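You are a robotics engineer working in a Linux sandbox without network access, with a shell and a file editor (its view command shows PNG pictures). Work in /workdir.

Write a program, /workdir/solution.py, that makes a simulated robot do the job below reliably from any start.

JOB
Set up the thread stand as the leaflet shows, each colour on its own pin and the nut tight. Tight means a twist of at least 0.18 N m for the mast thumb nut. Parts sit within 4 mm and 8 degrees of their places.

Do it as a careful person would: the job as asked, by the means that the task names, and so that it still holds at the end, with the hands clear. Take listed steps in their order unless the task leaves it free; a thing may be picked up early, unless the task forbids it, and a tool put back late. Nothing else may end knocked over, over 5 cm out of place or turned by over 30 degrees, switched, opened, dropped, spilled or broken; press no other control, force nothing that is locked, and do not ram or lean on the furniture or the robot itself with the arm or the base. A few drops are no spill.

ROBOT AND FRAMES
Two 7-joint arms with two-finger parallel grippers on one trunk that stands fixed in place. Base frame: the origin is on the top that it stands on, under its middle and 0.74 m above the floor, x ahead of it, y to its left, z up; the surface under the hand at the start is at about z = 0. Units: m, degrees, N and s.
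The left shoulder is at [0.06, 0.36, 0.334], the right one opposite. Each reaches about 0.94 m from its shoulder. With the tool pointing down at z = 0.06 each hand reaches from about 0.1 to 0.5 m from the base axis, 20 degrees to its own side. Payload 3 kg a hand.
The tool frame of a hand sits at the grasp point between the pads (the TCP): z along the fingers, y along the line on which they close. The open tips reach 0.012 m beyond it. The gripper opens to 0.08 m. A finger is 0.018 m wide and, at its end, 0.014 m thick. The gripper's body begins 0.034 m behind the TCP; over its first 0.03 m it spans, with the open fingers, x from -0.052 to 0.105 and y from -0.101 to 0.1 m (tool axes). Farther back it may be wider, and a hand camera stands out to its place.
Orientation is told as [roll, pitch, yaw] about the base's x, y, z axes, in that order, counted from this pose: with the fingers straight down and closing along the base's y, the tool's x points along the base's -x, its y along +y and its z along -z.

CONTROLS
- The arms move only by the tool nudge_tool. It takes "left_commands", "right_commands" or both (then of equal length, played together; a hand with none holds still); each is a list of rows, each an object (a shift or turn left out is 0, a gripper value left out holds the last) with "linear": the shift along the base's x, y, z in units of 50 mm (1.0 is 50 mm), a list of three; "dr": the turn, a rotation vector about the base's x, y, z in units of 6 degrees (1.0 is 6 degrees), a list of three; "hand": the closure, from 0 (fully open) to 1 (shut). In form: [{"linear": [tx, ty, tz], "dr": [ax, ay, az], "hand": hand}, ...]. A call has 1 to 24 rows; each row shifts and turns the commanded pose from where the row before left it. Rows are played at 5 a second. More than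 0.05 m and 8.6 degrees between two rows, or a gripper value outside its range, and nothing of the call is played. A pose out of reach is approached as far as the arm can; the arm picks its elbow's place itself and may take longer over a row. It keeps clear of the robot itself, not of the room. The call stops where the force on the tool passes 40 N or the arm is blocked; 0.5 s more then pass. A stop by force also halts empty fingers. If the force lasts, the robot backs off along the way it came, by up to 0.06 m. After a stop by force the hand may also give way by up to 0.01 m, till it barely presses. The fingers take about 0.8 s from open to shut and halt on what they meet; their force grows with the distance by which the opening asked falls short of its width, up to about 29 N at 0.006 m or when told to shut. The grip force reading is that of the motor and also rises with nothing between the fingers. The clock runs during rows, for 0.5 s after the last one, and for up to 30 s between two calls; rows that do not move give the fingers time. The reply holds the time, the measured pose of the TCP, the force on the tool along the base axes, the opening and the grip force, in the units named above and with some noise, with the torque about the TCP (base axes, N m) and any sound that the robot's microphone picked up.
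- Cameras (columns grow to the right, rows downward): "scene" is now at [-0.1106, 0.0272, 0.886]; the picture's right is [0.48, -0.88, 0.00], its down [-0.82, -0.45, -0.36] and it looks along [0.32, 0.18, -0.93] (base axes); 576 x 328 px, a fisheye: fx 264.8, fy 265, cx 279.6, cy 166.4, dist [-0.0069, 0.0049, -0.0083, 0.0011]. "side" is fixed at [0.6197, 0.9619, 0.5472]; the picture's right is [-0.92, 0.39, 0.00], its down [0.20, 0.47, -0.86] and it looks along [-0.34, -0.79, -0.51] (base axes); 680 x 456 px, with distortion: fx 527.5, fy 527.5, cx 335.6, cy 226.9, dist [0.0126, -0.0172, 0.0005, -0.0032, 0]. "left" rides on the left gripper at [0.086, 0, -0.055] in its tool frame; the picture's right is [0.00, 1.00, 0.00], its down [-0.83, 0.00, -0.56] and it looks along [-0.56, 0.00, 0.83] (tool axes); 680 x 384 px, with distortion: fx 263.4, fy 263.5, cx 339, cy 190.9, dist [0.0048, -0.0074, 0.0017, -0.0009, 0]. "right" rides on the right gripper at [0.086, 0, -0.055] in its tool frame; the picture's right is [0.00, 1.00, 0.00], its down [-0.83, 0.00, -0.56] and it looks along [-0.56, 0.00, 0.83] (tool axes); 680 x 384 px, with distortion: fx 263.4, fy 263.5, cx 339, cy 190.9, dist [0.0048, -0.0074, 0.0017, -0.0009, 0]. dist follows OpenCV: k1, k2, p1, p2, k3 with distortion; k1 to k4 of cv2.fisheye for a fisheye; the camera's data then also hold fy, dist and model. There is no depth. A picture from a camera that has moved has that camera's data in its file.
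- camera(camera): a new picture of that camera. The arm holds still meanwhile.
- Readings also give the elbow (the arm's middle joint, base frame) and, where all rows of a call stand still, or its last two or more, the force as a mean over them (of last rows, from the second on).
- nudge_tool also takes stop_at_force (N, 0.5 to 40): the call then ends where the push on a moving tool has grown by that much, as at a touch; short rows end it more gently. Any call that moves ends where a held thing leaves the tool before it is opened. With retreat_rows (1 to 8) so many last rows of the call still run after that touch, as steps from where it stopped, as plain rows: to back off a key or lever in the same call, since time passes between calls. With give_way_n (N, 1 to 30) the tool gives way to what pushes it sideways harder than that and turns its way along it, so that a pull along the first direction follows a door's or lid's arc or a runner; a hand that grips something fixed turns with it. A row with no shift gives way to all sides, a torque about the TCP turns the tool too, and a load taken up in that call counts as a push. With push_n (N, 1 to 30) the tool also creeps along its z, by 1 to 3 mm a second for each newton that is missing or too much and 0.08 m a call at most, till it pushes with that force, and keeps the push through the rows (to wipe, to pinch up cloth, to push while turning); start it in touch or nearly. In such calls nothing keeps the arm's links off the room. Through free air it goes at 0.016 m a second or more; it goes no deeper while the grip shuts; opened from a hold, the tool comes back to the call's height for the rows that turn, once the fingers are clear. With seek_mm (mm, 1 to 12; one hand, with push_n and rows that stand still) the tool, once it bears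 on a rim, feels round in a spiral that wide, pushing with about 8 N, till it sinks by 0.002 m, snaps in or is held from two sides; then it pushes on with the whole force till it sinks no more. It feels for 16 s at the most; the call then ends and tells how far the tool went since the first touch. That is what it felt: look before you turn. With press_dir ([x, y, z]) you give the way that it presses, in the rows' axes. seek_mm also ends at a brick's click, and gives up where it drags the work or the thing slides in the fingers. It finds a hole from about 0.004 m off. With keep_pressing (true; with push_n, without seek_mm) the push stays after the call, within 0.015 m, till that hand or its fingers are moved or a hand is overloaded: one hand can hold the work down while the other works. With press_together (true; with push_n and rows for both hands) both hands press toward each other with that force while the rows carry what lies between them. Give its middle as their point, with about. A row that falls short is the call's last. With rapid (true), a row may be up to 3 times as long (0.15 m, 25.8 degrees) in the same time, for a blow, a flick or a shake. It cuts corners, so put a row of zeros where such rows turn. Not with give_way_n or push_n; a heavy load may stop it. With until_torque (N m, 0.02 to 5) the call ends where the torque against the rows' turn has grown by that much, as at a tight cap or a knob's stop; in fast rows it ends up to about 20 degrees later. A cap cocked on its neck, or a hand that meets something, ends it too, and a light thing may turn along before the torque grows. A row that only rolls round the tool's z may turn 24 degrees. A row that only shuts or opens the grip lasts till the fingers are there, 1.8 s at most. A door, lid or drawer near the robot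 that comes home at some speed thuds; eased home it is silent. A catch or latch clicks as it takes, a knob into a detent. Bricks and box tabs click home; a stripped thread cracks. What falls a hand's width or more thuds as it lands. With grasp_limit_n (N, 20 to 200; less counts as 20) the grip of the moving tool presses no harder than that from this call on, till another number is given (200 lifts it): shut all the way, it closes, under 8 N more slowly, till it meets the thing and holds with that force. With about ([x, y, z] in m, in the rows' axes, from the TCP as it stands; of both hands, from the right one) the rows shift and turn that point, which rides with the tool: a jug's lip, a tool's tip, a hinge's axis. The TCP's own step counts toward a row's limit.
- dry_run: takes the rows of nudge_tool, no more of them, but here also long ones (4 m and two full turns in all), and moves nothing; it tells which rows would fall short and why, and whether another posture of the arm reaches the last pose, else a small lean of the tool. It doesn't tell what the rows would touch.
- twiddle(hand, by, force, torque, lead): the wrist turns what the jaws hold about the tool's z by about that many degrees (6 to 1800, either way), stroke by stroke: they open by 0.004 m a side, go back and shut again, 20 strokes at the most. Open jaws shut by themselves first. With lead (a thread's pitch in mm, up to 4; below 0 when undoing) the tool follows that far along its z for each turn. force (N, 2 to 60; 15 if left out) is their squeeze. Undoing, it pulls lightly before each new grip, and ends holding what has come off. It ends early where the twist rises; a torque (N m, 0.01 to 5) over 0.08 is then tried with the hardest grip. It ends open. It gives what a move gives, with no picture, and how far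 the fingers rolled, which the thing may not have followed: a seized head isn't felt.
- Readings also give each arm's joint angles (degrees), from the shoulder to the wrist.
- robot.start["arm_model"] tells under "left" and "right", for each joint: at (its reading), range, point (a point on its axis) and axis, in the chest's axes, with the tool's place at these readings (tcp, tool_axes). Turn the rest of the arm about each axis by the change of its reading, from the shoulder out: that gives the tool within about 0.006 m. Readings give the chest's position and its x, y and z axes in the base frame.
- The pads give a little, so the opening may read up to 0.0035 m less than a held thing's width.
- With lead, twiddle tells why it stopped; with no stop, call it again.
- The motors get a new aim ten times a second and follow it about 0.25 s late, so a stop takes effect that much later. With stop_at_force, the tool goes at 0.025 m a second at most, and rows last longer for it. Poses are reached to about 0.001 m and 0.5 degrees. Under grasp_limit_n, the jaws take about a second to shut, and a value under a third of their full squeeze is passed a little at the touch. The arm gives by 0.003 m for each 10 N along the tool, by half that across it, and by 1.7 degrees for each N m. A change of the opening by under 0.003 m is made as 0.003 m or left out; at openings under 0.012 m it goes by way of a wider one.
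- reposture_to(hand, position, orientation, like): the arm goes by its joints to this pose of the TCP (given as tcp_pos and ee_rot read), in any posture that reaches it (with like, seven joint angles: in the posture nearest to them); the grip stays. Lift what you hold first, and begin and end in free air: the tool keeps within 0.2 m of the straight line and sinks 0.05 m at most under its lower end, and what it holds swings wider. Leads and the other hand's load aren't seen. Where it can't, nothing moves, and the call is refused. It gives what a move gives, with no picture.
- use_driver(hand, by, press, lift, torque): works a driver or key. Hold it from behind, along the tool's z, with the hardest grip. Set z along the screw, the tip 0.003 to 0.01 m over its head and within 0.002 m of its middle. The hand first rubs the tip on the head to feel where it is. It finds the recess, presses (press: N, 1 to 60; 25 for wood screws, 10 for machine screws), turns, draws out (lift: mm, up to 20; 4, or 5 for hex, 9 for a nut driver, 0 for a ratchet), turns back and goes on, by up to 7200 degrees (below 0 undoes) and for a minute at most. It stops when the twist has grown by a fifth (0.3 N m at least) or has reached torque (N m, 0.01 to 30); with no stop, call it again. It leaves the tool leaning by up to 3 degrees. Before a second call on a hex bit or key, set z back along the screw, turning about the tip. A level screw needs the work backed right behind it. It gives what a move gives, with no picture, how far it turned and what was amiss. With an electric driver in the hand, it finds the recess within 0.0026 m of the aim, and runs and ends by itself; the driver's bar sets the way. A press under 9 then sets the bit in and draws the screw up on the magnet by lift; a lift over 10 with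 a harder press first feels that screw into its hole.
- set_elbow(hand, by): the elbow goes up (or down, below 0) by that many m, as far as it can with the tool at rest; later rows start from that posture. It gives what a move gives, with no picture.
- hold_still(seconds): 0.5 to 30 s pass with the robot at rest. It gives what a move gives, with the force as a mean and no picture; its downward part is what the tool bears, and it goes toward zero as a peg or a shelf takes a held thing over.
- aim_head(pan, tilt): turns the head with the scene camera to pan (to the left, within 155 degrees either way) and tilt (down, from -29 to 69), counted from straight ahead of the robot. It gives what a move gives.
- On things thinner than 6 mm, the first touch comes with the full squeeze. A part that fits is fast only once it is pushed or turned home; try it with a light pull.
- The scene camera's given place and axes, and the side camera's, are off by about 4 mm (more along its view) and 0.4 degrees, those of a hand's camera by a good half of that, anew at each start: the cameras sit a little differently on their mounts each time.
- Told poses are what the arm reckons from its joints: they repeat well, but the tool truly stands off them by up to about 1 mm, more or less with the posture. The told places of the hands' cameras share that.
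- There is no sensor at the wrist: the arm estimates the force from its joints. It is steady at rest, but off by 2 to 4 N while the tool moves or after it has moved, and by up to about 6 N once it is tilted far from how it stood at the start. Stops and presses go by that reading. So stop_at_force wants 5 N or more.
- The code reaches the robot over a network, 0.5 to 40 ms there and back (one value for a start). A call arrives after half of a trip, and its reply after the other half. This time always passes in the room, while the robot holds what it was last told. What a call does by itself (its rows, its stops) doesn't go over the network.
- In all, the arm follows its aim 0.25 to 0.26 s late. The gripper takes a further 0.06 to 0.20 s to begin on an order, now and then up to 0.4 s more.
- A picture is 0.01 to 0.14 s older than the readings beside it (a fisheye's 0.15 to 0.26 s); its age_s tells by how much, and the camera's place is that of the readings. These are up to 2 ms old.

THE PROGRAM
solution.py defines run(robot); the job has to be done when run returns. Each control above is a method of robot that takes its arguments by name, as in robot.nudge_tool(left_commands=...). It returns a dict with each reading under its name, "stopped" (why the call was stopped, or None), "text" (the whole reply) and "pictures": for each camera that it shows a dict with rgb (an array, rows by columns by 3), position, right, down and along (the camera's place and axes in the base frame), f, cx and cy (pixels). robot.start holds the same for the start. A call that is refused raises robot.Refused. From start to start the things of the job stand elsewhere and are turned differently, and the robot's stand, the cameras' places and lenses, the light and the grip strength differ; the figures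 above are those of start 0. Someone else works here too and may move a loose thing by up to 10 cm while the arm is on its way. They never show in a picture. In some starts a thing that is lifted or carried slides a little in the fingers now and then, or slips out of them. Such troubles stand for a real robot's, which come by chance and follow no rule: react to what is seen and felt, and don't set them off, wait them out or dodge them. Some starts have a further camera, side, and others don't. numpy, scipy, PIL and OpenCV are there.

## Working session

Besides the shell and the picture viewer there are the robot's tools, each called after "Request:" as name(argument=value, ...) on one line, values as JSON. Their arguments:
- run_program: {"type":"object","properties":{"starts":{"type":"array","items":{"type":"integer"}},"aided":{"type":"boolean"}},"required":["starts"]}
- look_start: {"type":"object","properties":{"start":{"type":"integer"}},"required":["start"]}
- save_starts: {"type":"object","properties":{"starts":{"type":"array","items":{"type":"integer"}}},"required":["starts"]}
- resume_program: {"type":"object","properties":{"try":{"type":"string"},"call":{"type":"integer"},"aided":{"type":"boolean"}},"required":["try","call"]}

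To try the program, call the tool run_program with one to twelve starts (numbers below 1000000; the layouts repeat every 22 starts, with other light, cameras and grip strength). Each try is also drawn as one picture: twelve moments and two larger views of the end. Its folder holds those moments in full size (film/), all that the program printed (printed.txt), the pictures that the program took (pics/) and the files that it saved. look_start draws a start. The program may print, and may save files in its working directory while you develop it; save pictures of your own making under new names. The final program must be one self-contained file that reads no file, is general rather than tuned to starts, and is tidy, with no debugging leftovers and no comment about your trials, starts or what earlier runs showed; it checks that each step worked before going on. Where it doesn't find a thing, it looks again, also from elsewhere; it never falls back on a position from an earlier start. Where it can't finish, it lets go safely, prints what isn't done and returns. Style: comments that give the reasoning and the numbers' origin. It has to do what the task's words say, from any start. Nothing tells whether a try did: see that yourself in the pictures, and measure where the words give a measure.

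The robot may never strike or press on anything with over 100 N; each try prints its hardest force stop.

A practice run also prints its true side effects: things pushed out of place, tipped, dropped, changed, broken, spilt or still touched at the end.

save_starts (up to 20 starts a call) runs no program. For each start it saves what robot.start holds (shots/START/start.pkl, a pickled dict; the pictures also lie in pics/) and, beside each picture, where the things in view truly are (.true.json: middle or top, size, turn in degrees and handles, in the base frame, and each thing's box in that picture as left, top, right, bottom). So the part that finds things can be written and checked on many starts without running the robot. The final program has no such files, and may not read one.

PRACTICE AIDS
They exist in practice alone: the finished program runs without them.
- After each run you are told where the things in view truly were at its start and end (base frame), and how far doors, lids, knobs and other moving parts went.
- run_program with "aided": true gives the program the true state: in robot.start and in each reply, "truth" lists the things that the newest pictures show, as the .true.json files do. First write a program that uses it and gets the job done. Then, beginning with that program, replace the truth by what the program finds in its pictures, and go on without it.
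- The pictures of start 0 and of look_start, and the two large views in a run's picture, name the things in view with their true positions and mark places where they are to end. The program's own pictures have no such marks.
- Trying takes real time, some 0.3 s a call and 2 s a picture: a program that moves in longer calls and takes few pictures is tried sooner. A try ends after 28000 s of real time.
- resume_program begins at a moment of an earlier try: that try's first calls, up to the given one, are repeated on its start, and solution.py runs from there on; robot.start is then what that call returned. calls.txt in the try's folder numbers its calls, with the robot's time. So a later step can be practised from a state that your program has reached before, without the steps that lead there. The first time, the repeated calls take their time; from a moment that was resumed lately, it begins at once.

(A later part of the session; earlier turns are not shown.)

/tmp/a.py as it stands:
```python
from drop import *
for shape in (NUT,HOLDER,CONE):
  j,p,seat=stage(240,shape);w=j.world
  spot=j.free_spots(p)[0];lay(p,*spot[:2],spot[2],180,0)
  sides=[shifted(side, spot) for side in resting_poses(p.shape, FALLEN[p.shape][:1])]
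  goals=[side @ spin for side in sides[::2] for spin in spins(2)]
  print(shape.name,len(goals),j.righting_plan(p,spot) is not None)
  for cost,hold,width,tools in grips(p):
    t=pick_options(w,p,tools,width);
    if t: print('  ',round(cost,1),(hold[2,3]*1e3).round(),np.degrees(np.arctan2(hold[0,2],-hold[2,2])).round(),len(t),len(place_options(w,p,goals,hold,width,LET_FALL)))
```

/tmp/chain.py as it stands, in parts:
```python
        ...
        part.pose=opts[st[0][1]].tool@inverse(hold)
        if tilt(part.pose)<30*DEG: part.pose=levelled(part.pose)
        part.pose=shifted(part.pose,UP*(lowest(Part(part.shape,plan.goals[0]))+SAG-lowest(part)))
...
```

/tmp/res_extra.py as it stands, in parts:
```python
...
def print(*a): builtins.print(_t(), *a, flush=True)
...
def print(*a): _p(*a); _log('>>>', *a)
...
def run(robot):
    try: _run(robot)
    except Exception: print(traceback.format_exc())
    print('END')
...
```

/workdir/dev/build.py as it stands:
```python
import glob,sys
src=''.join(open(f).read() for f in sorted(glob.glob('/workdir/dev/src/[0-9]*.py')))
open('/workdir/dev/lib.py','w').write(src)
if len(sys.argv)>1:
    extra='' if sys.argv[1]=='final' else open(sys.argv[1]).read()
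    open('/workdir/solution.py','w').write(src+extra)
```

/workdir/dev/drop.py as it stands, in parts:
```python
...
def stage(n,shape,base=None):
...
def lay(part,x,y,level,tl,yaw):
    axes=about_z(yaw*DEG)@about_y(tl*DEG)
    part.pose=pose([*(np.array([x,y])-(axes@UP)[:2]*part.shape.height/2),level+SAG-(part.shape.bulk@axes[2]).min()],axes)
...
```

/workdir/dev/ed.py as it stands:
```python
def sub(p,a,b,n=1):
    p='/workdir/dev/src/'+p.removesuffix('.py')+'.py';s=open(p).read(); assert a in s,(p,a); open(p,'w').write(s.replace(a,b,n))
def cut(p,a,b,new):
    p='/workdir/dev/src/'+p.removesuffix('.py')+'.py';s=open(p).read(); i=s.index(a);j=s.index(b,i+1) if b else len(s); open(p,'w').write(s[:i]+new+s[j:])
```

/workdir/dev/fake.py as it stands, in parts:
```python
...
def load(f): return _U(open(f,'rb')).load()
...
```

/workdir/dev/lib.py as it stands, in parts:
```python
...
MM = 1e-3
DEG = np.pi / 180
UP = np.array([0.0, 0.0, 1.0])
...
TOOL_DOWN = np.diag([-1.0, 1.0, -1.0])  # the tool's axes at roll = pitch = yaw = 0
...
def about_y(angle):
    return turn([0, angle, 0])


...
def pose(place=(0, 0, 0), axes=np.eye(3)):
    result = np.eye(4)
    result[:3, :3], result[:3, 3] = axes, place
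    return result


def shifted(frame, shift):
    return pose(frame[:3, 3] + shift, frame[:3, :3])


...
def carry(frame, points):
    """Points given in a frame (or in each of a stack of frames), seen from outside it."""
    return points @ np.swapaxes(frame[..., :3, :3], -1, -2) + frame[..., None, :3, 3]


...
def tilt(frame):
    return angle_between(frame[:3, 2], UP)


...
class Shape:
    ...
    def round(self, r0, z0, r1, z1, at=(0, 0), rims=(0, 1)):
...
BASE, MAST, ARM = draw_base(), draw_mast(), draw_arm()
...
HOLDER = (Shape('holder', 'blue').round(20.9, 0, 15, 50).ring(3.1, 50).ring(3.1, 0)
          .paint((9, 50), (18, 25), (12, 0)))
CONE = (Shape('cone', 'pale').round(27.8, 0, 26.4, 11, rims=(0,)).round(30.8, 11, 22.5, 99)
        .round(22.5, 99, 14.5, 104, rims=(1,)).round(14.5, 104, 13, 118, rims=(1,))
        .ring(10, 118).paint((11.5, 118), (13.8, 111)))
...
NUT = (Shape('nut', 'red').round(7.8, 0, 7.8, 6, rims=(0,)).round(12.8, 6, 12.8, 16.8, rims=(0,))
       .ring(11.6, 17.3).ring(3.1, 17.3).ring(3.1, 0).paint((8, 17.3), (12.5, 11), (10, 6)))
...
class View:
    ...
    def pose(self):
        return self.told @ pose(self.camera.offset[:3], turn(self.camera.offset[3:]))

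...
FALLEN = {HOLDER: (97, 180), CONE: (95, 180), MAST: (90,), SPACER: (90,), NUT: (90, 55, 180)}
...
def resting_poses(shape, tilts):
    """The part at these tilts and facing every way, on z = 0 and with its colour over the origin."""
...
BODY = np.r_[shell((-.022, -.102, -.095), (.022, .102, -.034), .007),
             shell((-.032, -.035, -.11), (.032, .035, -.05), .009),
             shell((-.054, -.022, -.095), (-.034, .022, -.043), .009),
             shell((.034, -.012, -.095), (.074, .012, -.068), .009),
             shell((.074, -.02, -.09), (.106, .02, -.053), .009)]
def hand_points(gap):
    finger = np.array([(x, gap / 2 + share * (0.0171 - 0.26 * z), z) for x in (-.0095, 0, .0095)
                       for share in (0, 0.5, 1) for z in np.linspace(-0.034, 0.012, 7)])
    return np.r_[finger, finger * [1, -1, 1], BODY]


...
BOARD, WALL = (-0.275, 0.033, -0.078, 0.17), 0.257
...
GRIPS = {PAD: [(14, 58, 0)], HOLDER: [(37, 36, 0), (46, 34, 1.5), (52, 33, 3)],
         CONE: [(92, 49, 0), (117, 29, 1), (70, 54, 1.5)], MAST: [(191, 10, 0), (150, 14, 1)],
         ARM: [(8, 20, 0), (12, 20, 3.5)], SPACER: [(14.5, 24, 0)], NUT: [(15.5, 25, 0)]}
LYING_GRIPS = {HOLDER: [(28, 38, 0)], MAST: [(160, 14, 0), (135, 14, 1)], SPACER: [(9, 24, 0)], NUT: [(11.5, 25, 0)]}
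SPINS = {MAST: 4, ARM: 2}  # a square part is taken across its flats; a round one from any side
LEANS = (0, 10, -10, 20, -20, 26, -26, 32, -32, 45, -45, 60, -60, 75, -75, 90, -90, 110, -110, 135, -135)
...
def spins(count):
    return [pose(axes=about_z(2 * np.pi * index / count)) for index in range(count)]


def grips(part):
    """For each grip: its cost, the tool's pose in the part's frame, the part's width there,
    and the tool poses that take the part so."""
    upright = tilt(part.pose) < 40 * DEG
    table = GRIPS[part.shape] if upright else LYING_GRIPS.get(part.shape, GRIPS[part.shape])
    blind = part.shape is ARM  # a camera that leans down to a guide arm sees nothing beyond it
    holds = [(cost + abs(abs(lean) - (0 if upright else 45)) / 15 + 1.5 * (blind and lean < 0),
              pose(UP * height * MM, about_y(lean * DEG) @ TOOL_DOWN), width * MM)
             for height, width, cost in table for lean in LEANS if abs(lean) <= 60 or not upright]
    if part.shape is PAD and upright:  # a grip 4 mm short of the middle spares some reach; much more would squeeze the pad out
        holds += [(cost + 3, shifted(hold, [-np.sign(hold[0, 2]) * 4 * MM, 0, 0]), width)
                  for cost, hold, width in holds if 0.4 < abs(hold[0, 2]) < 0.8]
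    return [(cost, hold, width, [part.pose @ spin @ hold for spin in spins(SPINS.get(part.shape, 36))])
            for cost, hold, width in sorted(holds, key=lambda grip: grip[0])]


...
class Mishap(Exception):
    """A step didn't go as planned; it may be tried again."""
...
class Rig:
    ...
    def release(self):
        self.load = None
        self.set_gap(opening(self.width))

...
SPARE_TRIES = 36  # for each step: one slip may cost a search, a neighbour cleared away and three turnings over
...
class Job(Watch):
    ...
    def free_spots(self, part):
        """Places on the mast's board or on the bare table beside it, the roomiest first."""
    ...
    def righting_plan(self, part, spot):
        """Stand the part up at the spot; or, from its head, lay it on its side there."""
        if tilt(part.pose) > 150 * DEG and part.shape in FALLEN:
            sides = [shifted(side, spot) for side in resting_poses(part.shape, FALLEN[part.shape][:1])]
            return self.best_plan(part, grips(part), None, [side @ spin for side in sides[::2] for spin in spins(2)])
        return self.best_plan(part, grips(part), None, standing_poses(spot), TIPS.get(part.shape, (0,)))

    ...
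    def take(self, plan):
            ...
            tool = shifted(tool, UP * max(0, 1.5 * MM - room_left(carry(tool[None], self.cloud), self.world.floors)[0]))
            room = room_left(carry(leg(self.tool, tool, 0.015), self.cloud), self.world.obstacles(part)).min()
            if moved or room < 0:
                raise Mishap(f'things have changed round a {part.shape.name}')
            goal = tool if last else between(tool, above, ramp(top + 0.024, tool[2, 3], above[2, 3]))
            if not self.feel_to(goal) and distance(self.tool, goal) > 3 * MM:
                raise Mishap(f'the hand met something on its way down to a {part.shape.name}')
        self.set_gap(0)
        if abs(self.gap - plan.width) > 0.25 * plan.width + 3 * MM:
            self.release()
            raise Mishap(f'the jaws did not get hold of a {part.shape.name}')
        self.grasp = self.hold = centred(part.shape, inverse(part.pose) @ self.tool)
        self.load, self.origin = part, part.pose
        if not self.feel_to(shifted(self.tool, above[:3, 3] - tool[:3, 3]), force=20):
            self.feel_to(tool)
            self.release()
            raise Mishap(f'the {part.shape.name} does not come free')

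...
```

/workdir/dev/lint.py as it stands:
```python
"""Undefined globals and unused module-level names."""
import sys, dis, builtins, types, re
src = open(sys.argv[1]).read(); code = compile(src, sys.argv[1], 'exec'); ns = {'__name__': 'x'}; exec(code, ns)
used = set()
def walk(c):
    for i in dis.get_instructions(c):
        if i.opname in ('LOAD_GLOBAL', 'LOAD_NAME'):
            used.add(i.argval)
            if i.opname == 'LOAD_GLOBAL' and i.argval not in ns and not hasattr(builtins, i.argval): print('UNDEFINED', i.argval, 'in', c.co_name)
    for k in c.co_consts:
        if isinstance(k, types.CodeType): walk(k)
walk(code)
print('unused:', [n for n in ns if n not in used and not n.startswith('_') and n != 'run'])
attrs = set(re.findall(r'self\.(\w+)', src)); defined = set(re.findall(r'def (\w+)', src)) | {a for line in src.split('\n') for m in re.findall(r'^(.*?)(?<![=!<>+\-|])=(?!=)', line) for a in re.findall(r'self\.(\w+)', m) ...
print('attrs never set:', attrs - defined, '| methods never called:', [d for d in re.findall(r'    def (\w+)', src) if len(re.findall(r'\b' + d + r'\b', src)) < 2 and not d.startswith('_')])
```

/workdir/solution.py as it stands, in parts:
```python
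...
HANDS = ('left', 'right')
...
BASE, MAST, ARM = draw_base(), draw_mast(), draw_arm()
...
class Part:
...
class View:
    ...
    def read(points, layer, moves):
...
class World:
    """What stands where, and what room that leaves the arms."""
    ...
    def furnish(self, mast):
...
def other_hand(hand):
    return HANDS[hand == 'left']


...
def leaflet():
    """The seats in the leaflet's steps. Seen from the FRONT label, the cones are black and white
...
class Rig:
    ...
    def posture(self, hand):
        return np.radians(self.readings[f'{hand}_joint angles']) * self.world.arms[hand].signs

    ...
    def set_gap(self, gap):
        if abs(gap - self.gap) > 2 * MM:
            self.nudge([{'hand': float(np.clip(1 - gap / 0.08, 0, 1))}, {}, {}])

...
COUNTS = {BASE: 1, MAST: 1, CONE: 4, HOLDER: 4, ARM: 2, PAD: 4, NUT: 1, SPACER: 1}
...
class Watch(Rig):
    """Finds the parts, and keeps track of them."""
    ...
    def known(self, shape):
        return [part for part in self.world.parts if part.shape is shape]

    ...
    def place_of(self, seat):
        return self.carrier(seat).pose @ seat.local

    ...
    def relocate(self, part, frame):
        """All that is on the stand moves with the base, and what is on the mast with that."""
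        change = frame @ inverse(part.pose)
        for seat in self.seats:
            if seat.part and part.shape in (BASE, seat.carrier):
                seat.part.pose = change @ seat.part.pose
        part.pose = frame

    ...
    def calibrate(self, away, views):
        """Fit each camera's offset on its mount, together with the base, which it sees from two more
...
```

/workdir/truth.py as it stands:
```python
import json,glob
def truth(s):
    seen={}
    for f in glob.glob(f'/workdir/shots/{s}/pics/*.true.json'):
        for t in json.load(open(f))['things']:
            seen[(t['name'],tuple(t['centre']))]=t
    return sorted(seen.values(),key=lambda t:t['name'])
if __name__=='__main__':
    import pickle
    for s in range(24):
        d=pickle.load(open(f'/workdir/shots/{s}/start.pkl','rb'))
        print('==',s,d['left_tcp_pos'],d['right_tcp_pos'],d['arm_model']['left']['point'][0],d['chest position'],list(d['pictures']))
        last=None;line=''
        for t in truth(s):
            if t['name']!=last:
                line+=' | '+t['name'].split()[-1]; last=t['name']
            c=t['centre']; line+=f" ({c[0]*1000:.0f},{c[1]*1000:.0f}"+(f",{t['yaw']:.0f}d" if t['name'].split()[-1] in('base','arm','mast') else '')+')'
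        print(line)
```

```bash
cd /workdir/dev; export OMP_NUM_THREADS=1 PYTHONPATH=$PYTHONPATH:.
python3 - <<'EOF'
from ed import *
sub('7_grips',"""SPINS = {MAST: 4""","""UPTURNED_GRIPS = {HOLDER: [(14, 39, 0)], CONE: [(20, 60, 0)], NUT: [(3, 25, 0)]}
SPINS = {MAST: 4""")
sub('7_grips',"""    table = GRIPS[part.shape] if upright else LYING_GRIPS.get(part.shape, GRIPS[part.shape])
""","""    table = (GRIPS if upright else UPTURNED_GRIPS if upturned(part) else LYING_GRIPS).get(part.shape, GRIPS[part.shape])
""")
sub('7_grips',"""def grips(part):
""","""def upturned(part):
    return part.shape in UPTURNED_GRIPS and tilt(part.pose) > 150 * DEG


def grips(part):
""")
sub('9b_job',"""        \"\"\"Stand the part up at the spot; or, from its head, lay it on its side there.\"\"\"
        if tilt(part.pose) > 150 * DEG and part.shape in FALLEN:
            sides = [shifted(side, spot) for side in resting_poses(part.shape, FALLEN[part.shape][:1])]
""","""        \"\"\"Stand the part up at the spot; or, from its head, lay it on its side there. Near the table
        the hand leans through 70 degrees at most, so the part tips over the last 20 by itself.\"\"\"
        if upturned(part):
            sides = [shifted(side, spot) for side in resting_poses(part.shape, [FALLEN[part.shape][0] + 20])]
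""")
sub('9b_job',"""        if abs(self.gap - plan.width) > 0.25 * plan.width + 3 * MM:
            self.release()
            raise Mishap(f'the jaws did not get hold of a {part.shape.name}')
""","""        if abs(self.gap - plan.width) > (0.25 if plan.seat else 0.6) * plan.width + 3 * MM:
            self.release()
            raise Mishap(f'the jaws did not get hold of a {part.shape.name}')
        if not plan.seat:  # jaws that come askew turn the part square to them
            self.width = min(self.width, self.gap + 5 * MM)
""")
EOF
python3 build.py; python3 lint.py lib.py; python3 /tmp/a.py; python3 /tmp/chain.py -3
```

```text
unused: []
attrs never set: set() | methods never called: []
nut 24 True
   6.0 3.0 135.0 91 0
holder 24 True
   6.0 14.0 -135.0 32 8
   6.0 14.0 135.0 69 3
cone 36 False
-3 L 20 nut mid [ 283. -260.    9.] tilt 180 axis 0 | rel rest [-200. -115.] rel base [ -62. -407.] 1s
      nutR c13.4 b0 w25 e[ -0.  45. 100.] | NOPUT
```

```bash
cd /workdir/dev; export OMP_NUM_THREADS=1 PYTHONPATH=$PYTHONPATH:.; cat > /tmp/a.py <<'EOF'
from drop import *
j,p,seat=stage(240,NUT);w=j.world
spot=j.free_spots(p)[0];lay(p,*spot[:2],spot[2],180,0)
def low(tool,gap): return carry(tool,hand_points(gap))[:,2].min()*1e3-8
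for h in (6,3,0,-1):
  for lean in (135,132,138):
    for back in (0,3):
      hold=pose(UP*h*MM,about_y(lean*DEG)@TOOL_DOWN);hold=shifted(hold,[-back*MM,0,0])
      out=[]
      for t in (105,110,114):
        side=shifted(resting_poses(NUT,[t])[0],spot)
        out.append(max(low(side@s@hold,.036) for s in spins(2)))
      print(h,lean,back,'take',round(low(p.pose@hold,.036),1),'put',np.array(out))
print(BODY.min(0),BODY.max(0))
EOF
python3 /tmp/a.py
```

```text
6 135 0 take -25.7 put [0.  0.8 1.5]
6 135 3 take -25.7 put [-2.9 -2.  -1.3]
6 132 0 take -31.5 put [0.2 1.  1.7]
6 132 3 take -31.5 put [-2.7 -1.8 -1. ]
6 138 0 take -19.7 put [-0.1  0.7  1.3]
6 138 3 take -19.7 put [-3.  -2.2 -1.5]
3 135 0 take -22.7 put [0.8 1.9 2.7]
3 135 3 take -22.7 put [-2.1 -1.  -0. ]
3 132 0 take -28.5 put [0.9 2.1 3. ]
3 132 3 take -28.5 put [-2.  -0.8  0.2]
3 138 0 take -16.7 put [0.7 1.7 2.5]
3 138 3 take -16.7 put [-2.2 -1.1 -0.3]
0 135 0 take -19.7 put [1.6 2.9 3.9]
0 135 3 take -19.7 put [-1.3  0.1  1.2]
0 132 0 take -25.5 put [1.7 3.1 4.2]
0 132 3 take -25.5 put [-1.2  0.3  1.4]
0 138 0 take -13.7 put [1.5 2.7 3.7]
0 138 3 take -13.7 put [-1.4 -0.1  1. ]
-1 135 0 take -18.7 put [1.8 3.2 4.3]
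-1 135 3 take -18.7 put [-1.1  0.4  1.6]
-1 132 0 take -24.5 put [2.  3.4 4.6]
-1 132 3 take -24.5 put [-0.9  0.6  1.8]
-1 138 0 take -12.7 put [1.7 3.1 4.1]
-1 138 3 take -12.7 put [-1.2  0.2  1.4]
[-0.1 -0.1 -0.1] [ 0.1  0.1 -0. ]
```

```bash
cd /workdir/dev; export OMP_NUM_THREADS=1 PYTHONPATH=$PYTHONPATH:.; sed -i 's/for lean in (135,132,138)/for lean in (-135,-132,-138)/; s/for back in (0,3)/for back in (0,-3)/' /tmp/a.py; python3 /tmp/a.py; sed -n 20,42p src/5_arm.py
```

```text
6 -135 0 take -3.4 put [0.  0.8 1.5]
6 -135 -3 take -3.4 put [-2.9 -2.  -1.3]
6 -132 0 take -3.3 put [0.2 1.  1.7]
6 -132 -3 take -3.3 put [-2.7 -1.8 -1. ]
6 -138 0 take -3.5 put [-0.1  0.7  1.3]
6 -138 -3 take -3.5 put [-3.  -2.2 -1.5]
3 -135 0 take -0.4 put [0.8 1.9 2.7]
3 -135 -3 take -0.4 put [-2.1 -1.  -0. ]
3 -132 0 take -0.3 put [0.9 2.1 3. ]
3 -132 -3 take -0.3 put [-2.  -0.8  0.2]
3 -138 0 take -0.5 put [0.7 1.7 2.5]
3 -138 -3 take -0.5 put [-2.2 -1.1 -0.3]
0 -135 0 take 2.6 put [1.6 2.9 3.9]
0 -135 -3 take 2.6 put [-1.3  0.1  1.2]
0 -132 0 take 2.7 put [1.7 3.1 4.2]
0 -132 -3 take 2.7 put [-1.2  0.3  1.4]
0 -138 0 take 2.5 put [1.5 2.7 3.7]
0 -138 -3 take 2.5 put [-1.4 -0.1  1. ]
-1 -135 0 take 3.6 put [1.8 3.2 4.3]
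-1 -135 -3 take 3.6 put [-1.1  0.4  1.6]
-1 -132 0 take 3.7 put [2.  3.4 4.6]
-1 -132 -3 take 3.7 put [-0.9  0.6  1.8]
-1 -138 0 take 3.5 put [1.7 3.1 4.1]
-1 -138 -3 take 3.5 put [-1.2  0.2  1.4]
[-0.1 -0.1 -0.1] [ 0.1  0.1 -0. ]
LINKS = slice(7, len(LINK_BALLS) + 2)  # the hand itself is checked by the finer model below


def shell(low, high, spacing):
    """Points on a box: close together on the side of the fingers, wider apart on the others."""
    def grid(gap):
        lines = [np.linspace(a, b, int(np.ceil((b - a) / gap)) + 1) for a, b in zip(low, high)]
        return np.stack(np.meshgrid(*lines), axis=-1).reshape(-1, 3)

    fine, coarse = grid(spacing), grid(1.5 * spacing)
    walls = (coarse[:, :2] == low[:2]).any(axis=1) | (coarse[:, :2] == high[:2]).any(axis=1)
    return np.r_[fine[fine[:, 2] == high[2]], coarse[walls & (coarse[:, 2] < high[2])]]


# The palm, its hub, the rear block, the camera's strut and the camera, as felt against a pin, plus
# 2 mm. The points are too close for a pin to pass between.
BODY = np.r_[shell((-.022, -.102, -.095), (.022, .102, -.034), .007),
             shell((-.032, -.035, -.11), (.032, .035, -.05), .009),
             shell((-.054, -.022, -.095), (-.034, .022, -.043), .009),
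             shell((.034, -.012, -.095), (.074, .012, -.068), .009),
             shell((.074, -.02, -.09), (.106, .02, -.053), .009)]
```

```bash
cd /workdir/dev; export OMP_NUM_THREADS=1 PYTHONPATH=$PYTHONPATH:.
python3 - <<'EOF'
from ed import *
sub('9b_job',"for side in sides[::2] for spin in spins(2)])","for side in sides[::2] for spin in spins(36)])")
sub('7_grips',"NUT: [(3, 25, 0)]}","NUT: [(0.5, 25, 0)]}")
EOF
python3 build.py; sed -i 's/        if tilt(part.pose)<30\*DEG: part.pose=levelled(part.pose)/        if tilt(part.pose)<30*DEG: part.pose=levelled(part.pose)\n        elif 100*DEG<tilt(part.pose)<130*DEG: a=part.pose[:3,2];lay(part,*part.middle[:2],0,FALLEN[part.shape][0],np.degrees(np.arctan2(a[1],a[0])))/' /tmp/chain.py; python3 /tmp/chain.py -3 $(seq 0 39) 2>&1
```

```text
-3 L 20 nut mid [ 283. -260.    9.] tilt 180 axis 0 | rel rest [-200. -115.] rel base [ -62. -407.] 16s
      nutR c12.5 b0 w25 e[ -0.  45. 100.] ->t90 | nutR c3.1 b0 w26 e[  0.   0. 120.] ->t90 | nutR c8.6 b0 w25 e[   0.  -30. -150.] ->t0 | nutR c2.7 b0 w25 e[ -0.   0. -30.] | DONE
0 L 18 holder mid [ 427. -153.   19.] tilt 97 axis -31 | rel rest [ -6. 192.] rel base [ 138. -108.] 18s
      holL c4.0 b0 w42 e[  0.   0. 149.] ->t97 | holL c8.0 b0 w38 e[  0. -37.  -1.] | DONE
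1 L 10 cone mid [305. 129.  35.] tilt 95 axis -90 | rel rest [-178.  474.] rel base [ 40. 181.] 36s
      conL c2.9 b0 w55 e[  0.  10. -90.] ->t95 | conR c6.6 b0 w49 e[ 0. 35. 30.] ->t0 | conL c3.9 b0 w49 e[ 0.  0. -0.] | DONE
2 L 18 nut mid [ 276. -404.   22.] tilt 90 axis -98 | rel rest [-157.  -59.] rel base [ -13. -360.] 11s
      nutR c17.4 b0 w25 e[16. 31. 91.] ->t90 | nutR c11.8 b0 w25 e[  0. -30.  82.] ->t0 | nutR c4.7 b0 w25 e[-0.  0. 30.] | DONE
3 L 17 spacer mid [ 362. -110.   21.] tilt 90 axis 156 | rel rest [-121.  135.] rel base [  15. -162.] 17s
      spaR c4.4 b0 w18 e[ 0.  0. 66.] ->t90 | spaL c9.4 b0 w24 e[   0.   45. -174.] | DONE
4 L 15 cone mid [436. 278.  27.] tilt 95 axis 136 | rel rest [-47. 423.] rel base [ 83. 133.] 0s
      conL c6.9 b0 w49 e[ 15.  49. 146.] | DONE
5 L 14 holder mid [ 367. -193.   33.] tilt 97 axis 138 | rel rest [-116.  252.] rel base [ -5. -37.] 25s
      holR c4.9 b0 w42 e[  0.   0. 138.] ->t97 | holR c7.3 b0 w38 e[  0.  37. 108.] ->t0 | holR c2.6 b0 w36 e[ -0.   0. 180.] | DONE
6 L 9 pad mid [435. 111.  20.] tilt 0 axis 0 | rel rest [-48. 256.] rel base [ 66. -37.] 3s
      padL c5.8 b0 w58 e[ 0. 20. 83.] | DONE
7 L 20 guide arm mid [342. 404.  12.] tilt 0 axis -161 | rel rest [-141.  549.] rel base [ -3. 257.] 1s
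      guiL c4.3 b0 w20 e[ 0. 10. -5.] | DONE
8 L 15 mast mid [382. -84.  16.] tilt 90 axis 65 | rel rest [-101.   61.] rel base [  28. -228.] 0s
      masR c8.8 b0 w14 e[ 0. 30. 65.] | DONE
9 L 9 nut mid [241. -82.  17.] tilt 0 axis 0 | rel rest [-242.   63.] rel base [-128. -230.] 0s
      nutR c3.3 b0 w25 e[   0.    0. -120.] | DONE
10 L 17 holder mid [260. -76.  27.] tilt 97 axis 49 | rel rest [-223.  169.] rel base [ -87. -128.] 3s
      holL c11.5 b0 w38 e[ -11.  -22. -128.] ->t0 | holR c2.0 b0 w36 e[0. 0. 0.] | DONE
11 L 2 cone mid [348. 184.  35.] tilt 95 axis 133 | rel rest [-135.  529.] rel base [ -2. 240.] 30s
      conL c3.2 b0 w55 e[  0.   0. -47.] ->t95 | conR c5.5 b0 w49 e[-15.  49. -88.] | DONE
12 L 13 nut mid [385.  71.  28.] tilt 90 axis 83 | rel rest [-98. 316.] rel base [33. 24.] 1s
      NOWAY
13 L 19 spacer mid [422. -18.  27.] tilt 90 axis -19 | rel rest [-61. 277.] rel base [ 67. -18.] 1s
      NOWAY
14 L 3 cone mid [ 83. -17.  27.] tilt 95 axis -26 | rel rest [-400.  328.] rel base [-271.   36.] 0s
      conL c7.5 b0 w49 e[  0. -35. 154.] | DONE
15 L 20 holder mid [440.  20.  27.] tilt 97 axis -79 | rel rest [-43. 165.] rel base [  95. -128.] 3s
      holL c8.4 b0 w38 e[  0. -22. 101.] ->t0 | holL c1.7 b0 w36 e[ -0.   0. -60.] | DONE
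16 L 11 pad mid [420. -96.  20.] tilt 0 axis 0 | rel rest [-63. 199.] rel base [ 10. -89.] 1s
      padR c5.9 b0 w58 e[   0.    0. -149.] | DONE
17 L 16 guide arm mid [299.  89.  12.] tilt 0 axis 139 | rel rest [-184.  534.] rel base [-57. 240.] 0s
      guiL c4.3 b0 w20 e[  0.   0. 139.] | DONE
18 L 19 mast mid [ 470. -217.   16.] tilt 90 axis 140 | rel rest [-13.  78.] rel base [ 114. -217.] 0s
      masR c7.3 b0 w14 e[  0.  45. 140.] | DONE
19 L 12 nut mid [353.  10.  28.] tilt 90 axis -101 | rel rest [-130.  255.] rel base [-15. -46.] 1s
      NOWAY
20 L 19 holder mid [ 474. -180.   27.] tilt 97 axis 26 | rel rest [ -9. 115.] rel base [ 118. -180.] 13s
      holR c2.3 b0 w39 e[ 0.  0. 26.] ->t97 | holR c3.3 b0 w38 e[-0. 52. -4.] | DONE
21 L 6 cone mid [317. 285.  35.] tilt 95 axis -7 | rel rest [-166.  580.] rel base [-39. 292.] 0s
      conL c5.0 b0 w49 e[ 0. 50. -7.] | DONE
22 L 16 nut mid [ 242. -538.   14.] tilt 90 axis -4 | rel rest [-241.  -93.] rel base [-114. -387.] 10s
      nutR c9.5 b0 w26 e[ 0. 20. -4.] ->t90 | nutR c8.7 b0 w25 e[  0.  45. -34.] ->t0 | nutR c4.3 b0 w25 e[ 0.  0. 90.] | DONE
23 L 0 spacer mid [389. -17.  21.] tilt 90 axis -53 | rel rest [-94. 128.] rel base [  44. -170.] 0s
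      spaL c7.2 b0 w24 e[  0.  45. -53.] | DONE
24 L 8 cone mid [359. -17.  27.] tilt 95 axis -155 | rel rest [-124.  428.] rel base [ 10. 126.] 32s
      conL c7.6 b0 w63 e[ 0. 10. 37.] ->t95 | conR c7.3 b0 w49 e[-0. 35. -5.] | DONE
25 L 11 holder mid [ 377. -161.   27.] tilt 97 axis 135 | rel rest [-106.  134.] rel base [ -32. -153.] 4s
      holL c7.5 b0 w38 e[  0. -22. -45.] ->t0 | holL c1.9 b0 w36 e[-0.  0. -0.] | DONE
26 L 18 pad mid [348. -94.  20.] tilt 0 axis 0 | rel rest [-85. 251.] rel base [ 59. -49.] 3s
      padR c7.3 b0 w58 e[ 0. 32. 87.] | DONE
27 L 0 guide arm mid [376. 352.  12.] tilt 0 axis -76 | rel rest [-107.  497.] rel base [ 31. 199.] 0s
      guiL c3.8 b0 w20 e[ 0.  0. -4.] | DONE
28 L 14 mast mid [ 373. -216.   22.] tilt 90 axis 119 | rel rest [-110.  229.] rel base [  1. -59.] 10s
      masR c7.9 b0 w27 e[  0.   0. -37.] ->t90 | masR c9.0 b0 w14 e[  0. -30. 149.] | DONE
29 L 20 nut mid [ 325. -198.   22.] tilt 90 axis 7 | rel rest [-158.  -53.] rel base [ -21. -345.] 14s
      nutR c5.9 b0 w17 e[ 0. 26. 97.] ->t90 | nutL c7.9 b0 w25 e[   0.   45. -113.] ->t0 | nutR c2.7 b0 w25 e[-0. -0. 30.] | DONE
30 L 2 holder mid [ 344. -218.   27.] tilt 97 axis -48 | rel rest [-139.  127.] rel base [  -6. -163.] 4s
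      holR c8.9 b0 w38 e[  0. -22. 132.] ->t0 | holR c2.5 b0 w36 e[ 0.  0. -0.] | DONE
31 L 12 cone mid [469. 200.  35.] tilt 95 axis 14 | rel rest [-14. 445.] rel base [102. 144.] 26s
      conL c2.5 b0 w55 e[ 0.  0. 14.] ->t95 | conR c6.8 b0 w49 e[ -0.  35. -16.] | DONE
32 L 19 nut mid [ 406. -111.   14.] tilt 90 axis -162 | rel rest [-77. 184.] rel base [  51. -111.] 8s
      nutR c9.2 b0 w21 e[  0. -32.  96.] ->t90 | nutR c9.8 b0 w25 e[  -0.   45. -102.] ->t0 | nutR c3.2 b0 w25 e[ 0. -0. 30.] | DONE
33 L 19 spacer mid [392.   3.  24.] tilt 0 axis 0 | rel rest [-91. 298.] rel base [36.  4.] 3s
      NOWAY
34 L 1 cone mid [481. 106.  27.] tilt 95 axis -76 | rel rest [ -2. 351.] rel base [127.  54.] 25s
      conL c13.2 b0 w62 e[ 16. -31. -97.] ->t95 | conL c6.6 b0 w49 e[-0. 35. 14.] | DONE
35 L 2 holder mid [ 428. -230.   27.] tilt 97 axis 0 | rel rest [-55. 115.] rel base [  77. -175.] 4s
      holR c8.9 b0 w38 e[   0.  -22. -180.] ->t0 | holR c2.5 b0 w36 e[ 0. -0. -0.] | DONE
36 L 8 pad mid [ 209. -381.   14.] tilt 0 axis 0 | rel rest [-274.   64.] rel base [-140. -238.] 5s
      padR c8.1 b0 w58 e[ 0. 45.  4.] | DONE
37 L 3 guide arm mid [276. 119.  12.] tilt 0 axis 162 | rel rest [-207.  464.] rel base [-77. 172.] 1s
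      guiL c5.3 b0 w20 e[-0. 20. -0.] | DONE
38 L 5 mast mid [ 409. -223.   16.] tilt 90 axis -172 | rel rest [-74.  22.] rel base [  53. -271.] 0s
      masL c9.9 b0 w14 e[  0. -30.   8.] | DONE
39 L 21 nut mid [ 334. -229.   17.] tilt 180 axis -75 | rel rest [-149.  116.] rel base [ -19. -183.] 15s
      nutR c9.9 b0 w25 e[ -0.  45. -45.] ->t90 | nutR c4.1 b0 w26 e[  0.   0. -60.] ->t90 | nutR c10.2 b0 w25 e[  0. -30.  60.] ->t0 | nutR c3.4 b0 w25 e[ -0.   0. -30.] | DONE
```

```bash
cd /workdir/dev; cat dbg.py; sed -n 312,324p ../runs/044_start232/calls.txt; echo; sed -n 482,492p ../runs/044_start235/calls.txt; echo; grep -n "" ../runs/044_start240/calls.txt | sed -n 800,830p | cut -d: -f2 | tr '\n' ';'; head -3 ../runs/044_start240/calls.txt; tail -3 ../runs/044_start240/calls.txt
```

```text
# ======== DEBUG ========
import pickle, time, builtins, traceback
np.set_printoptions(precision=1, suppress=True, linewidth=200)
_J = []
def heading(frame): return np.arctan2(frame[1, 0], frame[0, 0])
def _t(): return f"[{_J[0].readings['time_s']:6.1f} {time.process_time():4.0f} c{_N[0]} p{_N[1]}]"
_N = [0, 0]
def print(*a): builtins.print(_t(), *a, flush=True)
def _log(*a):
    with open('log.txt', 'a') as f: builtins.print(_t(), *a, file=f)
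_p = print
def print(*a): _p(*a); _log('>>>', *a)
def _d(p): return f"{p.shape.name} {p.pose[:3,3]*1e3} tilt {tilt(p.pose)/DEG:.1f} yaw {heading(p.pose)/DEG:.1f} s{p.score:.2f}"
def _rooms(s, qs): return ((s.world.self_room(s.hand, qs, s.posture(other_hand(s.hand))).min(axis=1)+s.world.margins-MARGINS)*1e3).round()
def _keep(s, q, what):
    with open('postures.pkl', 'ab') as f: pickle.dump((s.hand, q, s.posture(other_hand(s.hand)), s.gap, what), f)
_call = Rig.call
def call(s, control, **k):
    t = s.readings['time_s']; q = s.posture(s.hand); _N[0] += 1
    try: r = _call(s, control, **k)
    except Mishap as e:
        like = np.radians(k['like']) * s.world.arms[s.hand].signs if 'like' in k else q
        _log('REFUSED', control, s.hand, str(e)[25:], np.array(k.get('position', [0]))*1e3, 'q', np.degrees(like).round(), 'rooms', _rooms(s, strides(q, like, .2))); _keep(s, like, 'refused'); raise
    x = ''
    if control == 'reposture_to':
        like = np.radians(k['like']) * s.world.arms[s.hand].signs
        x = f"dq {np.degrees(like-q).round()} err {np.degrees(abs(like-s.posture(s.hand)).max()):.1f} rooms {_rooms(s, strides(q, like, .2))}"
    else: x = ' '.join(f'{a}={b}' for a, b in k.items() if 'commands' not in a)
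    R = s.readings; _keep(s, s.posture(s.hand), 'ok')
    if 'short' in R['text'] or 'reach' in R['text']: _log('SHORT', 'q', np.degrees(s.posture(s.hand)).round(), _rooms(s, s.posture(s.hand)[None]), [l for l in R['text'].split('\n') if 'short' in l or 'reach' in l]); _keep(s, s.posture(s.hand), 'short')
    _log(f"  {control[:5]} {s.hand[0]} {R['time_s']-t:.1f}s {s.tool[:3,3]*1e3} {np.array(R[s.hand+'_ee_rot'])} F{np.array(R[s.hand+'_ft_force'])} gap {s.gap*1e3:.1f} {x}", (r or '')[:200 if control == 'twiddle' else 70], *re.findall(r'heard.*', R['text']))
    return r
Rig.call = call
_look = Rig.look
def look(s):
    rep = s.robot.camera(camera=s.hand); _N[1] += 1; _N[0] += 1
    pic = rep['pictures'][s.hand]
    v = View(pic, s.cameras[s.hand], s.tool, s.gap); v.n = _N[1]
    with open('looks.pkl', 'ab') as f:
        pickle.dump(dict(n=_N[1], hand=s.hand, tool=s.tool, gap=s.gap, offset=v.camera.offset, gains=v.camera.gains, pic={a: b for a, b in pic.items() if a != 'rgb'},
                     parts=[(p.shape.name, p.pose, p is s.load) for p in s.world.parts], hold=s.hold, truth=rep.get('truth')), f)
    _log('  look', _N[1]); s._truth = rep.get('truth')
    return v
Rig.look = look
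def _err(s, p):
    ts = [t for t in (s._truth or []) if p.shape.name.split()[-1] == t['name'].split()[-1]]
    if not ts: return ''
    m = p.middle if p.shape is not BASE else p.pose[:3, 3] + UP * .045
    t = min(ts, key=lambda t: np.linalg.norm(m - t['centre']))
    return f"ERR {(m - t['centre'])*1e3} tt {t['tilt']} ty {t['yaw']}"
def _wrap(cls, name, after):
    old = getattr(cls, name)
    def new(s, *a, **k):
        r = old(s, *a, **k); after(s, r, *a); return r
    setattr(cls, name, new)
_wrap(Watch, 'survey', lambda s, r: [_log('SURVEY', _d(p), np.median(p.tints, axis=0)*100 if p.tints else '') for p in s.world.parts] and print('survey', len(s.world.parts), 'parts'))
_wrap(Watch, 'calibrate', lambda s, r, *a: _log('CAL', *[(c.offset[:3]*1e3, c.offset[3:]/DEG*10) for c in s.cameras.values()], _d(s.known(BASE)[0]), _err(s, s.known(BASE)[0])))
_wrap(Watch, 'track', lambda s, r, seat, v: _log('TRACK', [x.n for x in v], _d(s.known(BASE)[0]), _err(s, s.known(BASE)[0]), '|', _d(s.known(MAST)[0]) + _err(s, s.known(MAST)[0]) if seat.carrier is MAST else ''))
_wrap(Watch, 'look_at_load', lambda s, r: _log('LOAD', r.n, f'{s.load.score:.2f}', 'hold', s.hold[:3,3]*1e3, turn_of(s.hold[:3,:3].T @ s._h0[:3,:3])/DEG, 'moved', (inverse(s.hold)[:3,3]-inverse(s._h0)[:3,3])*1e3, _err(s, s.load)))
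_wrap(Watch, 'sits', lambda s, r, seat, v: _log('SITS', r, [x.n for x in v], _d(seat.part), 'off', (inverse(s.place_of(seat)) @ _F[0])[:3,3]*1e3, _err(s, seat.part)))
_wrap(Job, 'choose', lambda s, r, seats: _log('PLAN', r.hand, _d(r.part), '->', r.seat.name if r.seat else 'STAGE', f'cost {r.cost:.1f}'))
_wrap(Job, 'thread', lambda s, r, seat, *a: _log('THREAD', r, f'height {s.height_over(seat)*1e3:.1f} entry {seat.entry*1e3:.0f}'))
def _took(s, r, plan): s._h0 = s.hold; _log('TOOK', _d(s.load), f'gap {s.gap*1e3:.1f} lean {180-tilt(s.hold)/DEG:.0f}')
_wrap(Job, 'take', _took)
_watch = Watch.watch
def watch(s, v):
    b = [(p, p.pose) for p in s.world.parts]; _watch(s, v)
    for p, T in b:
        if distance(p.pose, T) > 1e-4 and p is not s.load: _log('MOVED', _d(p), f'by {distance(p.pose, T)*1e3:.0f}')
Watch.watch = watch
_F = [None]; _bf = best_fit
def best_fit(part, *a, **k):
    r = _bf(part, *a, **k); _F[0] = part.pose; return r
_init = Rig.__init__
def init(s, robot): _init(s, robot); _J[:] = [s]
Rig.__init__ = init
_run = run
def run(robot):
    try: _run(robot)
    except Exception: print(traceback.format_exc())
    print('END')
_wrap(Watch, 'find_mast', lambda s, r, v: _log('MAST', [(_d(m), _err(s, m)) for m in s.known(MAST)]))
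312 585.4 s nudge_tool
313 591.0 s nudge_tool
314 592.3 s nudge_tool
315 593.5 s reposture_to
316 595.2 s hold_still
317 596.9 s nudge_tool
318 598.4 s nudge_tool
319 600.6 s reposture_to
320 602.6 s reposture_to
321 605.0 s reposture_to
322 606.4 s reposture_to
323 608.0 s reposture_to
324 608.0 s camera

482 890.7 s nudge_tool
483 892.4 s nudge_tool
484 893.8 s reposture_to
485 895.5 s hold_still
486 897.2 s nudge_tool
487 898.7 s reposture_to
488 900.7 s reposture_to
489 901.8 s reposture_to
490 903.7 s reposture_to
491 905.9 s reposture_to
492 908.3 s reposture_to

800 1486.3 s reposture_to;801 1486.4 s camera;802 1487.8 s reposture_to;803 1489.8 s reposture_to;804 1489.8 s camera;805 1491.2 s reposture_to;806 1491.3 s camera;807 1493.7 s reposture_to;808 1493.7 s camera;809 1495.0 s reposture_to;810 1496.2 s reposture_to;811 1496.2 s camera;812 1497.3 s reposture_to;813 1497.3 s camera;814 1499.3 s reposture_to;815 1500.5 s reposture_to;816 1500.6 s camera;817 1502.2 s reposture_to;818 1502.2 s camera;819 1520.7 s reposture_to;820 1522.1 s reposture_to;821 1523.6 s reposture_to;822 1525.1 s reposture_to;823 1526.5 s reposture_to;824 1526.5 s camera;825 1527.8 s reposture_to;826 1527.8 s camera;827 1529.1 s reposture_to;828 1530.3 s reposture_to;829 1530.3 s camera;830 1537.5 s reposture_to;1 3.5 s nudge_tool
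2 8.4 s nudge_tool
3 11.0 s nudge_tool
949 1858.7 s reposture_to
950 1860.9 s reposture_to
951 1862.3 s reposture_to
```

```bash
cd /workdir/dev; grep -n "hold_still" ../runs/044_start240/calls.txt | cut -d: -f2| tr '\n' ';'; echo; for n in 232 235 240; do ls ../runs/044_start$n/pics/*.png | xargs -n1 basename | sort -n | tail -70 | tr '\n' ' ' | sed 's/.png//g'; echo; echo; done; python3 - <<'EOF'
import json
print(json.load(open('/workdir/runs/044_start240/pics/991_right.json')))
EOF
```

```text
601 1142.8 s hold_still;620 1179.0 s hold_still;703 1322.5 s hold_still;762 1443.8 s hold_still;937 1837.1 s hold_still;
029_left 032_left 038_right 042_right 044_right 047_right 049_right 052_right 055_right 058_right 060_right 063_right 066_right 073_left 076_left 082_right 086_right 091_right 094_right 103_left 107_left 118_right 122_right 132_right 137_right 144_right 159_left 163_left 173_left 177_left 184_left 191_left 194_left 206_left 210_left 217_left 222_left 227_left 236_left 241_left 247_left 258_right 261_right 271_right 275_right 282_right 288_right 291_right 301_right 305_right 312_right 317_right 320_right 329_right 333_right 341_right 348_right 351_right 366_right 372_right 376_right 381_right 390_right 393_right 398_right 404_right 408_right 415_right 421_right 425_right 

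170_right 179_right 183_right 190_right 196_right 199_right 209_right 214_right 220_right 234_left 239_left 248_left 252_left 259_left 269_right 272_right 281_right 285_right 292_right 297_right 300_right 309_right 313_right 320_right 327_right 330_right 340_right 344_right 350_right 359_right 362_right 373_right 377_right 384_right 390_right 393_right 401_right 406_right 414_right 418_right 421_right 432_left 434_left 442_left 446_left 453_left 458_left 460_left 470_left 475_left 482_left 488_left 490_left 502_left 506_left 513_left 527_right 529_right 546_left 549_left 554_left 559_left 565_left 568_left 574_left 579_left 582_left 588_left 594_left 597_left 

689_left 692_left 695_left 697_left 700_left 703_left 705_left 708_left 711_left 716_right 719_right 721_right 723_right 725_right 728_right 730_right 734_right 736_right 755_left 760_left 775_right 777_right 780_right 788_left 791_left 799_left 817_right 820_right 830_right 834_right 837_right 840_right 842_right 845_right 847_right 850_right 852_right 854_right 856_right 859_right 863_left 866_left 869_left 871_left 873_left 876_left 878_left 881_left 883_left 889_right 891_right 895_right 904_left 908_left 917_right 919_right 922_right 928_right 942_left 946_left 956_right 958_right 961_right 970_left 974_left 987_right 991_right 1001_right 1013_right 1016_right 

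{'position': [0.2607, -0.2823, 0.1414], 'right': [-0.9863, -0.1648, -0.0061], 'down': [-0.1607, 0.9684, -0.1905], 'along': [0.0373, -0.1868, -0.9817], 'f': 263.4, 'cx': 339.0, 'cy': 190.9, 'fy': 263.5, 'dist': [0.0048, -0.0074, 0.0017, -0.0009, 0], 'model': 'radial', 'age_s': 0.016}
```

```bash
cd /workdir/dev; export OMP_NUM_THREADS=1 PYTHONPATH=$PYTHONPATH:.; cat > mkres2.py <<'EOF'
"""solution.py that resumes a final-build try just after a slip; the case is picked by the robot's time."""
import base64,subprocess
from drop import *
CASES={596.9:(232,'holder for khaki',(.45,-.2)),897.2:(235,'black cone',(.45,.3)),1445:(240,'nut',(.3,-.2))}
S={}
for t,(n,name,at) in CASES.items():
    j,p,seat=stage(n,next(s for st in leaflet() for s in st if s.name==name).shape)
    mine=next(s for s in j.seats if s.name==name)
    if mine is not seat: seat.part,mine.part=mine.part,None;seat.part.pose=j.place_of(seat)
    st=pickle.load(open(f'/workdir/shots/{n%22}/start.pkl','rb'))
    S[t]=dict(start={k:st[k] for k in ('arm_model','chest position','chest axes')},mast=j.world.rest.pose,lost=(p.shape.name,pose([*at,0])),
              parts=[(q.shape.name,q.pose,next((s.name for s in j.seats if s.part is q),None)) for q in j.world.parts if q is not p])
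extra=open('dbg.py').read()+f'''
import base64
_SS = pickle.loads(base64.b64decode({base64.b64encode(pickle.dumps(S))!r}))
_SH = {{s.name: s for s in COUNTS}}
_case = lambda start: _SS[min(_SS, key=lambda t: abs(t - start['time_s']))]
def _resume(j):
    S = _case(j.readings); j.world.furnish(Part(MAST, S['mast'])); j.overviews = 1
    j.hand = min(HANDS, key=lambda h: abs(j.readings[h + '_tcp_pos'][1])); j.width = .03
    for a, p, seat in S['parts']:
        q = Part(_SH[a], p); q.score = .8; j.world.parts.append(q)
        if seat: next(s for s in j.seats if s.name == seat).part = q
    j.world.lost[_SH[S['lost'][0]]] = Part(_SH[S['lost'][0]], S['lost'][1])
    j.parked[other_hand(j.hand)] = j.posture(other_hand(j.hand))
    j.set_gap(.08); before = j.known(BASE)[0].pose; j.calibrate(.3, [])
    base = j.known(BASE)[0]; after, base.pose = base.pose, before; j.relocate(base, after)
Watch.survey = _resume
_winit = World.__init__
World.__init__ = lambda s, start: _winit(s, dict(_case(start)['start'], **{{k: start[k] for k in _case(start)['start'] if k in start}}))
'''
open('/tmp/res_extra.py','w').write(extra);subprocess.run(['python3','build.py','/tmp/res_extra.py'])
EOF
python3 mkres2.py; sed -n 760,766p ../runs/044_start240/calls.txt; python3 -c "import ast;ast.parse(open('/workdir/solution.py').read())"
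```

```text
760 1440.5 s nudge_tool
761 1442.0 s reposture_to
762 1443.8 s hold_still
763 1445.3 s nudge_tool
764 1447.1 s nudge_tool
765 1449.3 s reposture_to
766 1449.3 s camera
```

Request:
resume_program(try="044_start232", call=317)

```text
start 232: the program ran to its end; ended at 1569 s after 436 calls; force stops 0; side effects: none; picture: runs/045_start232/film.png
truly, at the start (base frame, m): thread stand base middle [0.366, 0.059, 0.045], turned -91.0 degrees; cone pad middle [0.213, -0.109, 0.013], turned -102.0 degrees; cone holder middle [0.42, -0.11, 0.033], turned -90.0 degrees; overlock cone middle [0.446, 0.349, 0.067], turned -12.0 degrees; cone pad middle [0.282, -0.288, 0.013], turned -178.0 degrees; cone holder middle [0.403, -0.198, 0.033], turned -146.0 degrees; overlock cone middle [0.25, 0.362, 0.067], turned 14.0 degrees; cone pad middle [0.139, -0.245, 0.005], turned 94.0 degrees; cone holder middle [0.415, -0.285, 0.033], turned -90.0 degrees; overlock cone middle [0.172, 0.266, 0.063], turned 55.0 degrees; cone pad middle [0.34, -0.112, 0.013], turned -90.0 degrees; cone holder middle [0.495, -0.119, 0.033], turned 13.0 degrees; overlock cone middle [0.445, 0.256, 0.067], turned -10.0 degrees; square mast middle [0.483, -0.245, 0.118], turned -90.0 degrees; thread guide arm middle [0.316, 0.43, 0.018], turned -3.0 degrees; thread guide arm middle [0.319, 0.479, 0.018], turned -3.0 degrees
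truly, at the end (base frame, m): thread stand base middle [0.366, 0.059, 0.045], turned -91.0 degrees; cone pad middle [0.307, 0.001, 0.019], turned -62.0 degrees; cone holder middle [0.308, 0.117, 0.049], turned -60.0 degrees; overlock cone middle [0.424, 0.117, 0.083], turned -47.0 degrees; cone pad middle [0.424, 0.115, 0.019], turned -121.0 degrees; cone holder middle [0.307, 0.001, 0.049], turned -117.0 degrees; overlock cone middle [0.423, 0.0, 0.083], turned -66.0 degrees; cone pad middle [0.424, 0.0, 0.019], turned 172.0 degrees; cone holder middle [0.424, 0.0, 0.049], turned 110.0 degrees; overlock cone middle [0.308, 0.116, 0.083], turned -168.0 degrees; cone pad middle [0.309, 0.117, 0.019], turned -69.0 degrees; cone holder middle [0.425, 0.116, 0.049], turned 40.0 degrees; overlock cone middle [0.308, 0.001, 0.083], turned -130.0 degrees; square mast middle [0.366, 0.059, 0.124], turned -44.0 degrees; thread guide arm middle [0.366, 0.059, 0.217], turned -134.0 degrees; thread guide arm middle [0.366, 0.059, 0.193], turned -43.0 degrees
[ 702.3   22 c53 p9] Once more: the right arm finds no way there.
[ 777.8   27 c83 p11] Once more: a holder is not where it was.
[1569.2   79 c413 p71] The thread stand is set up, and its nut is tight.
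[1569.2   79 c413 p71] END
```

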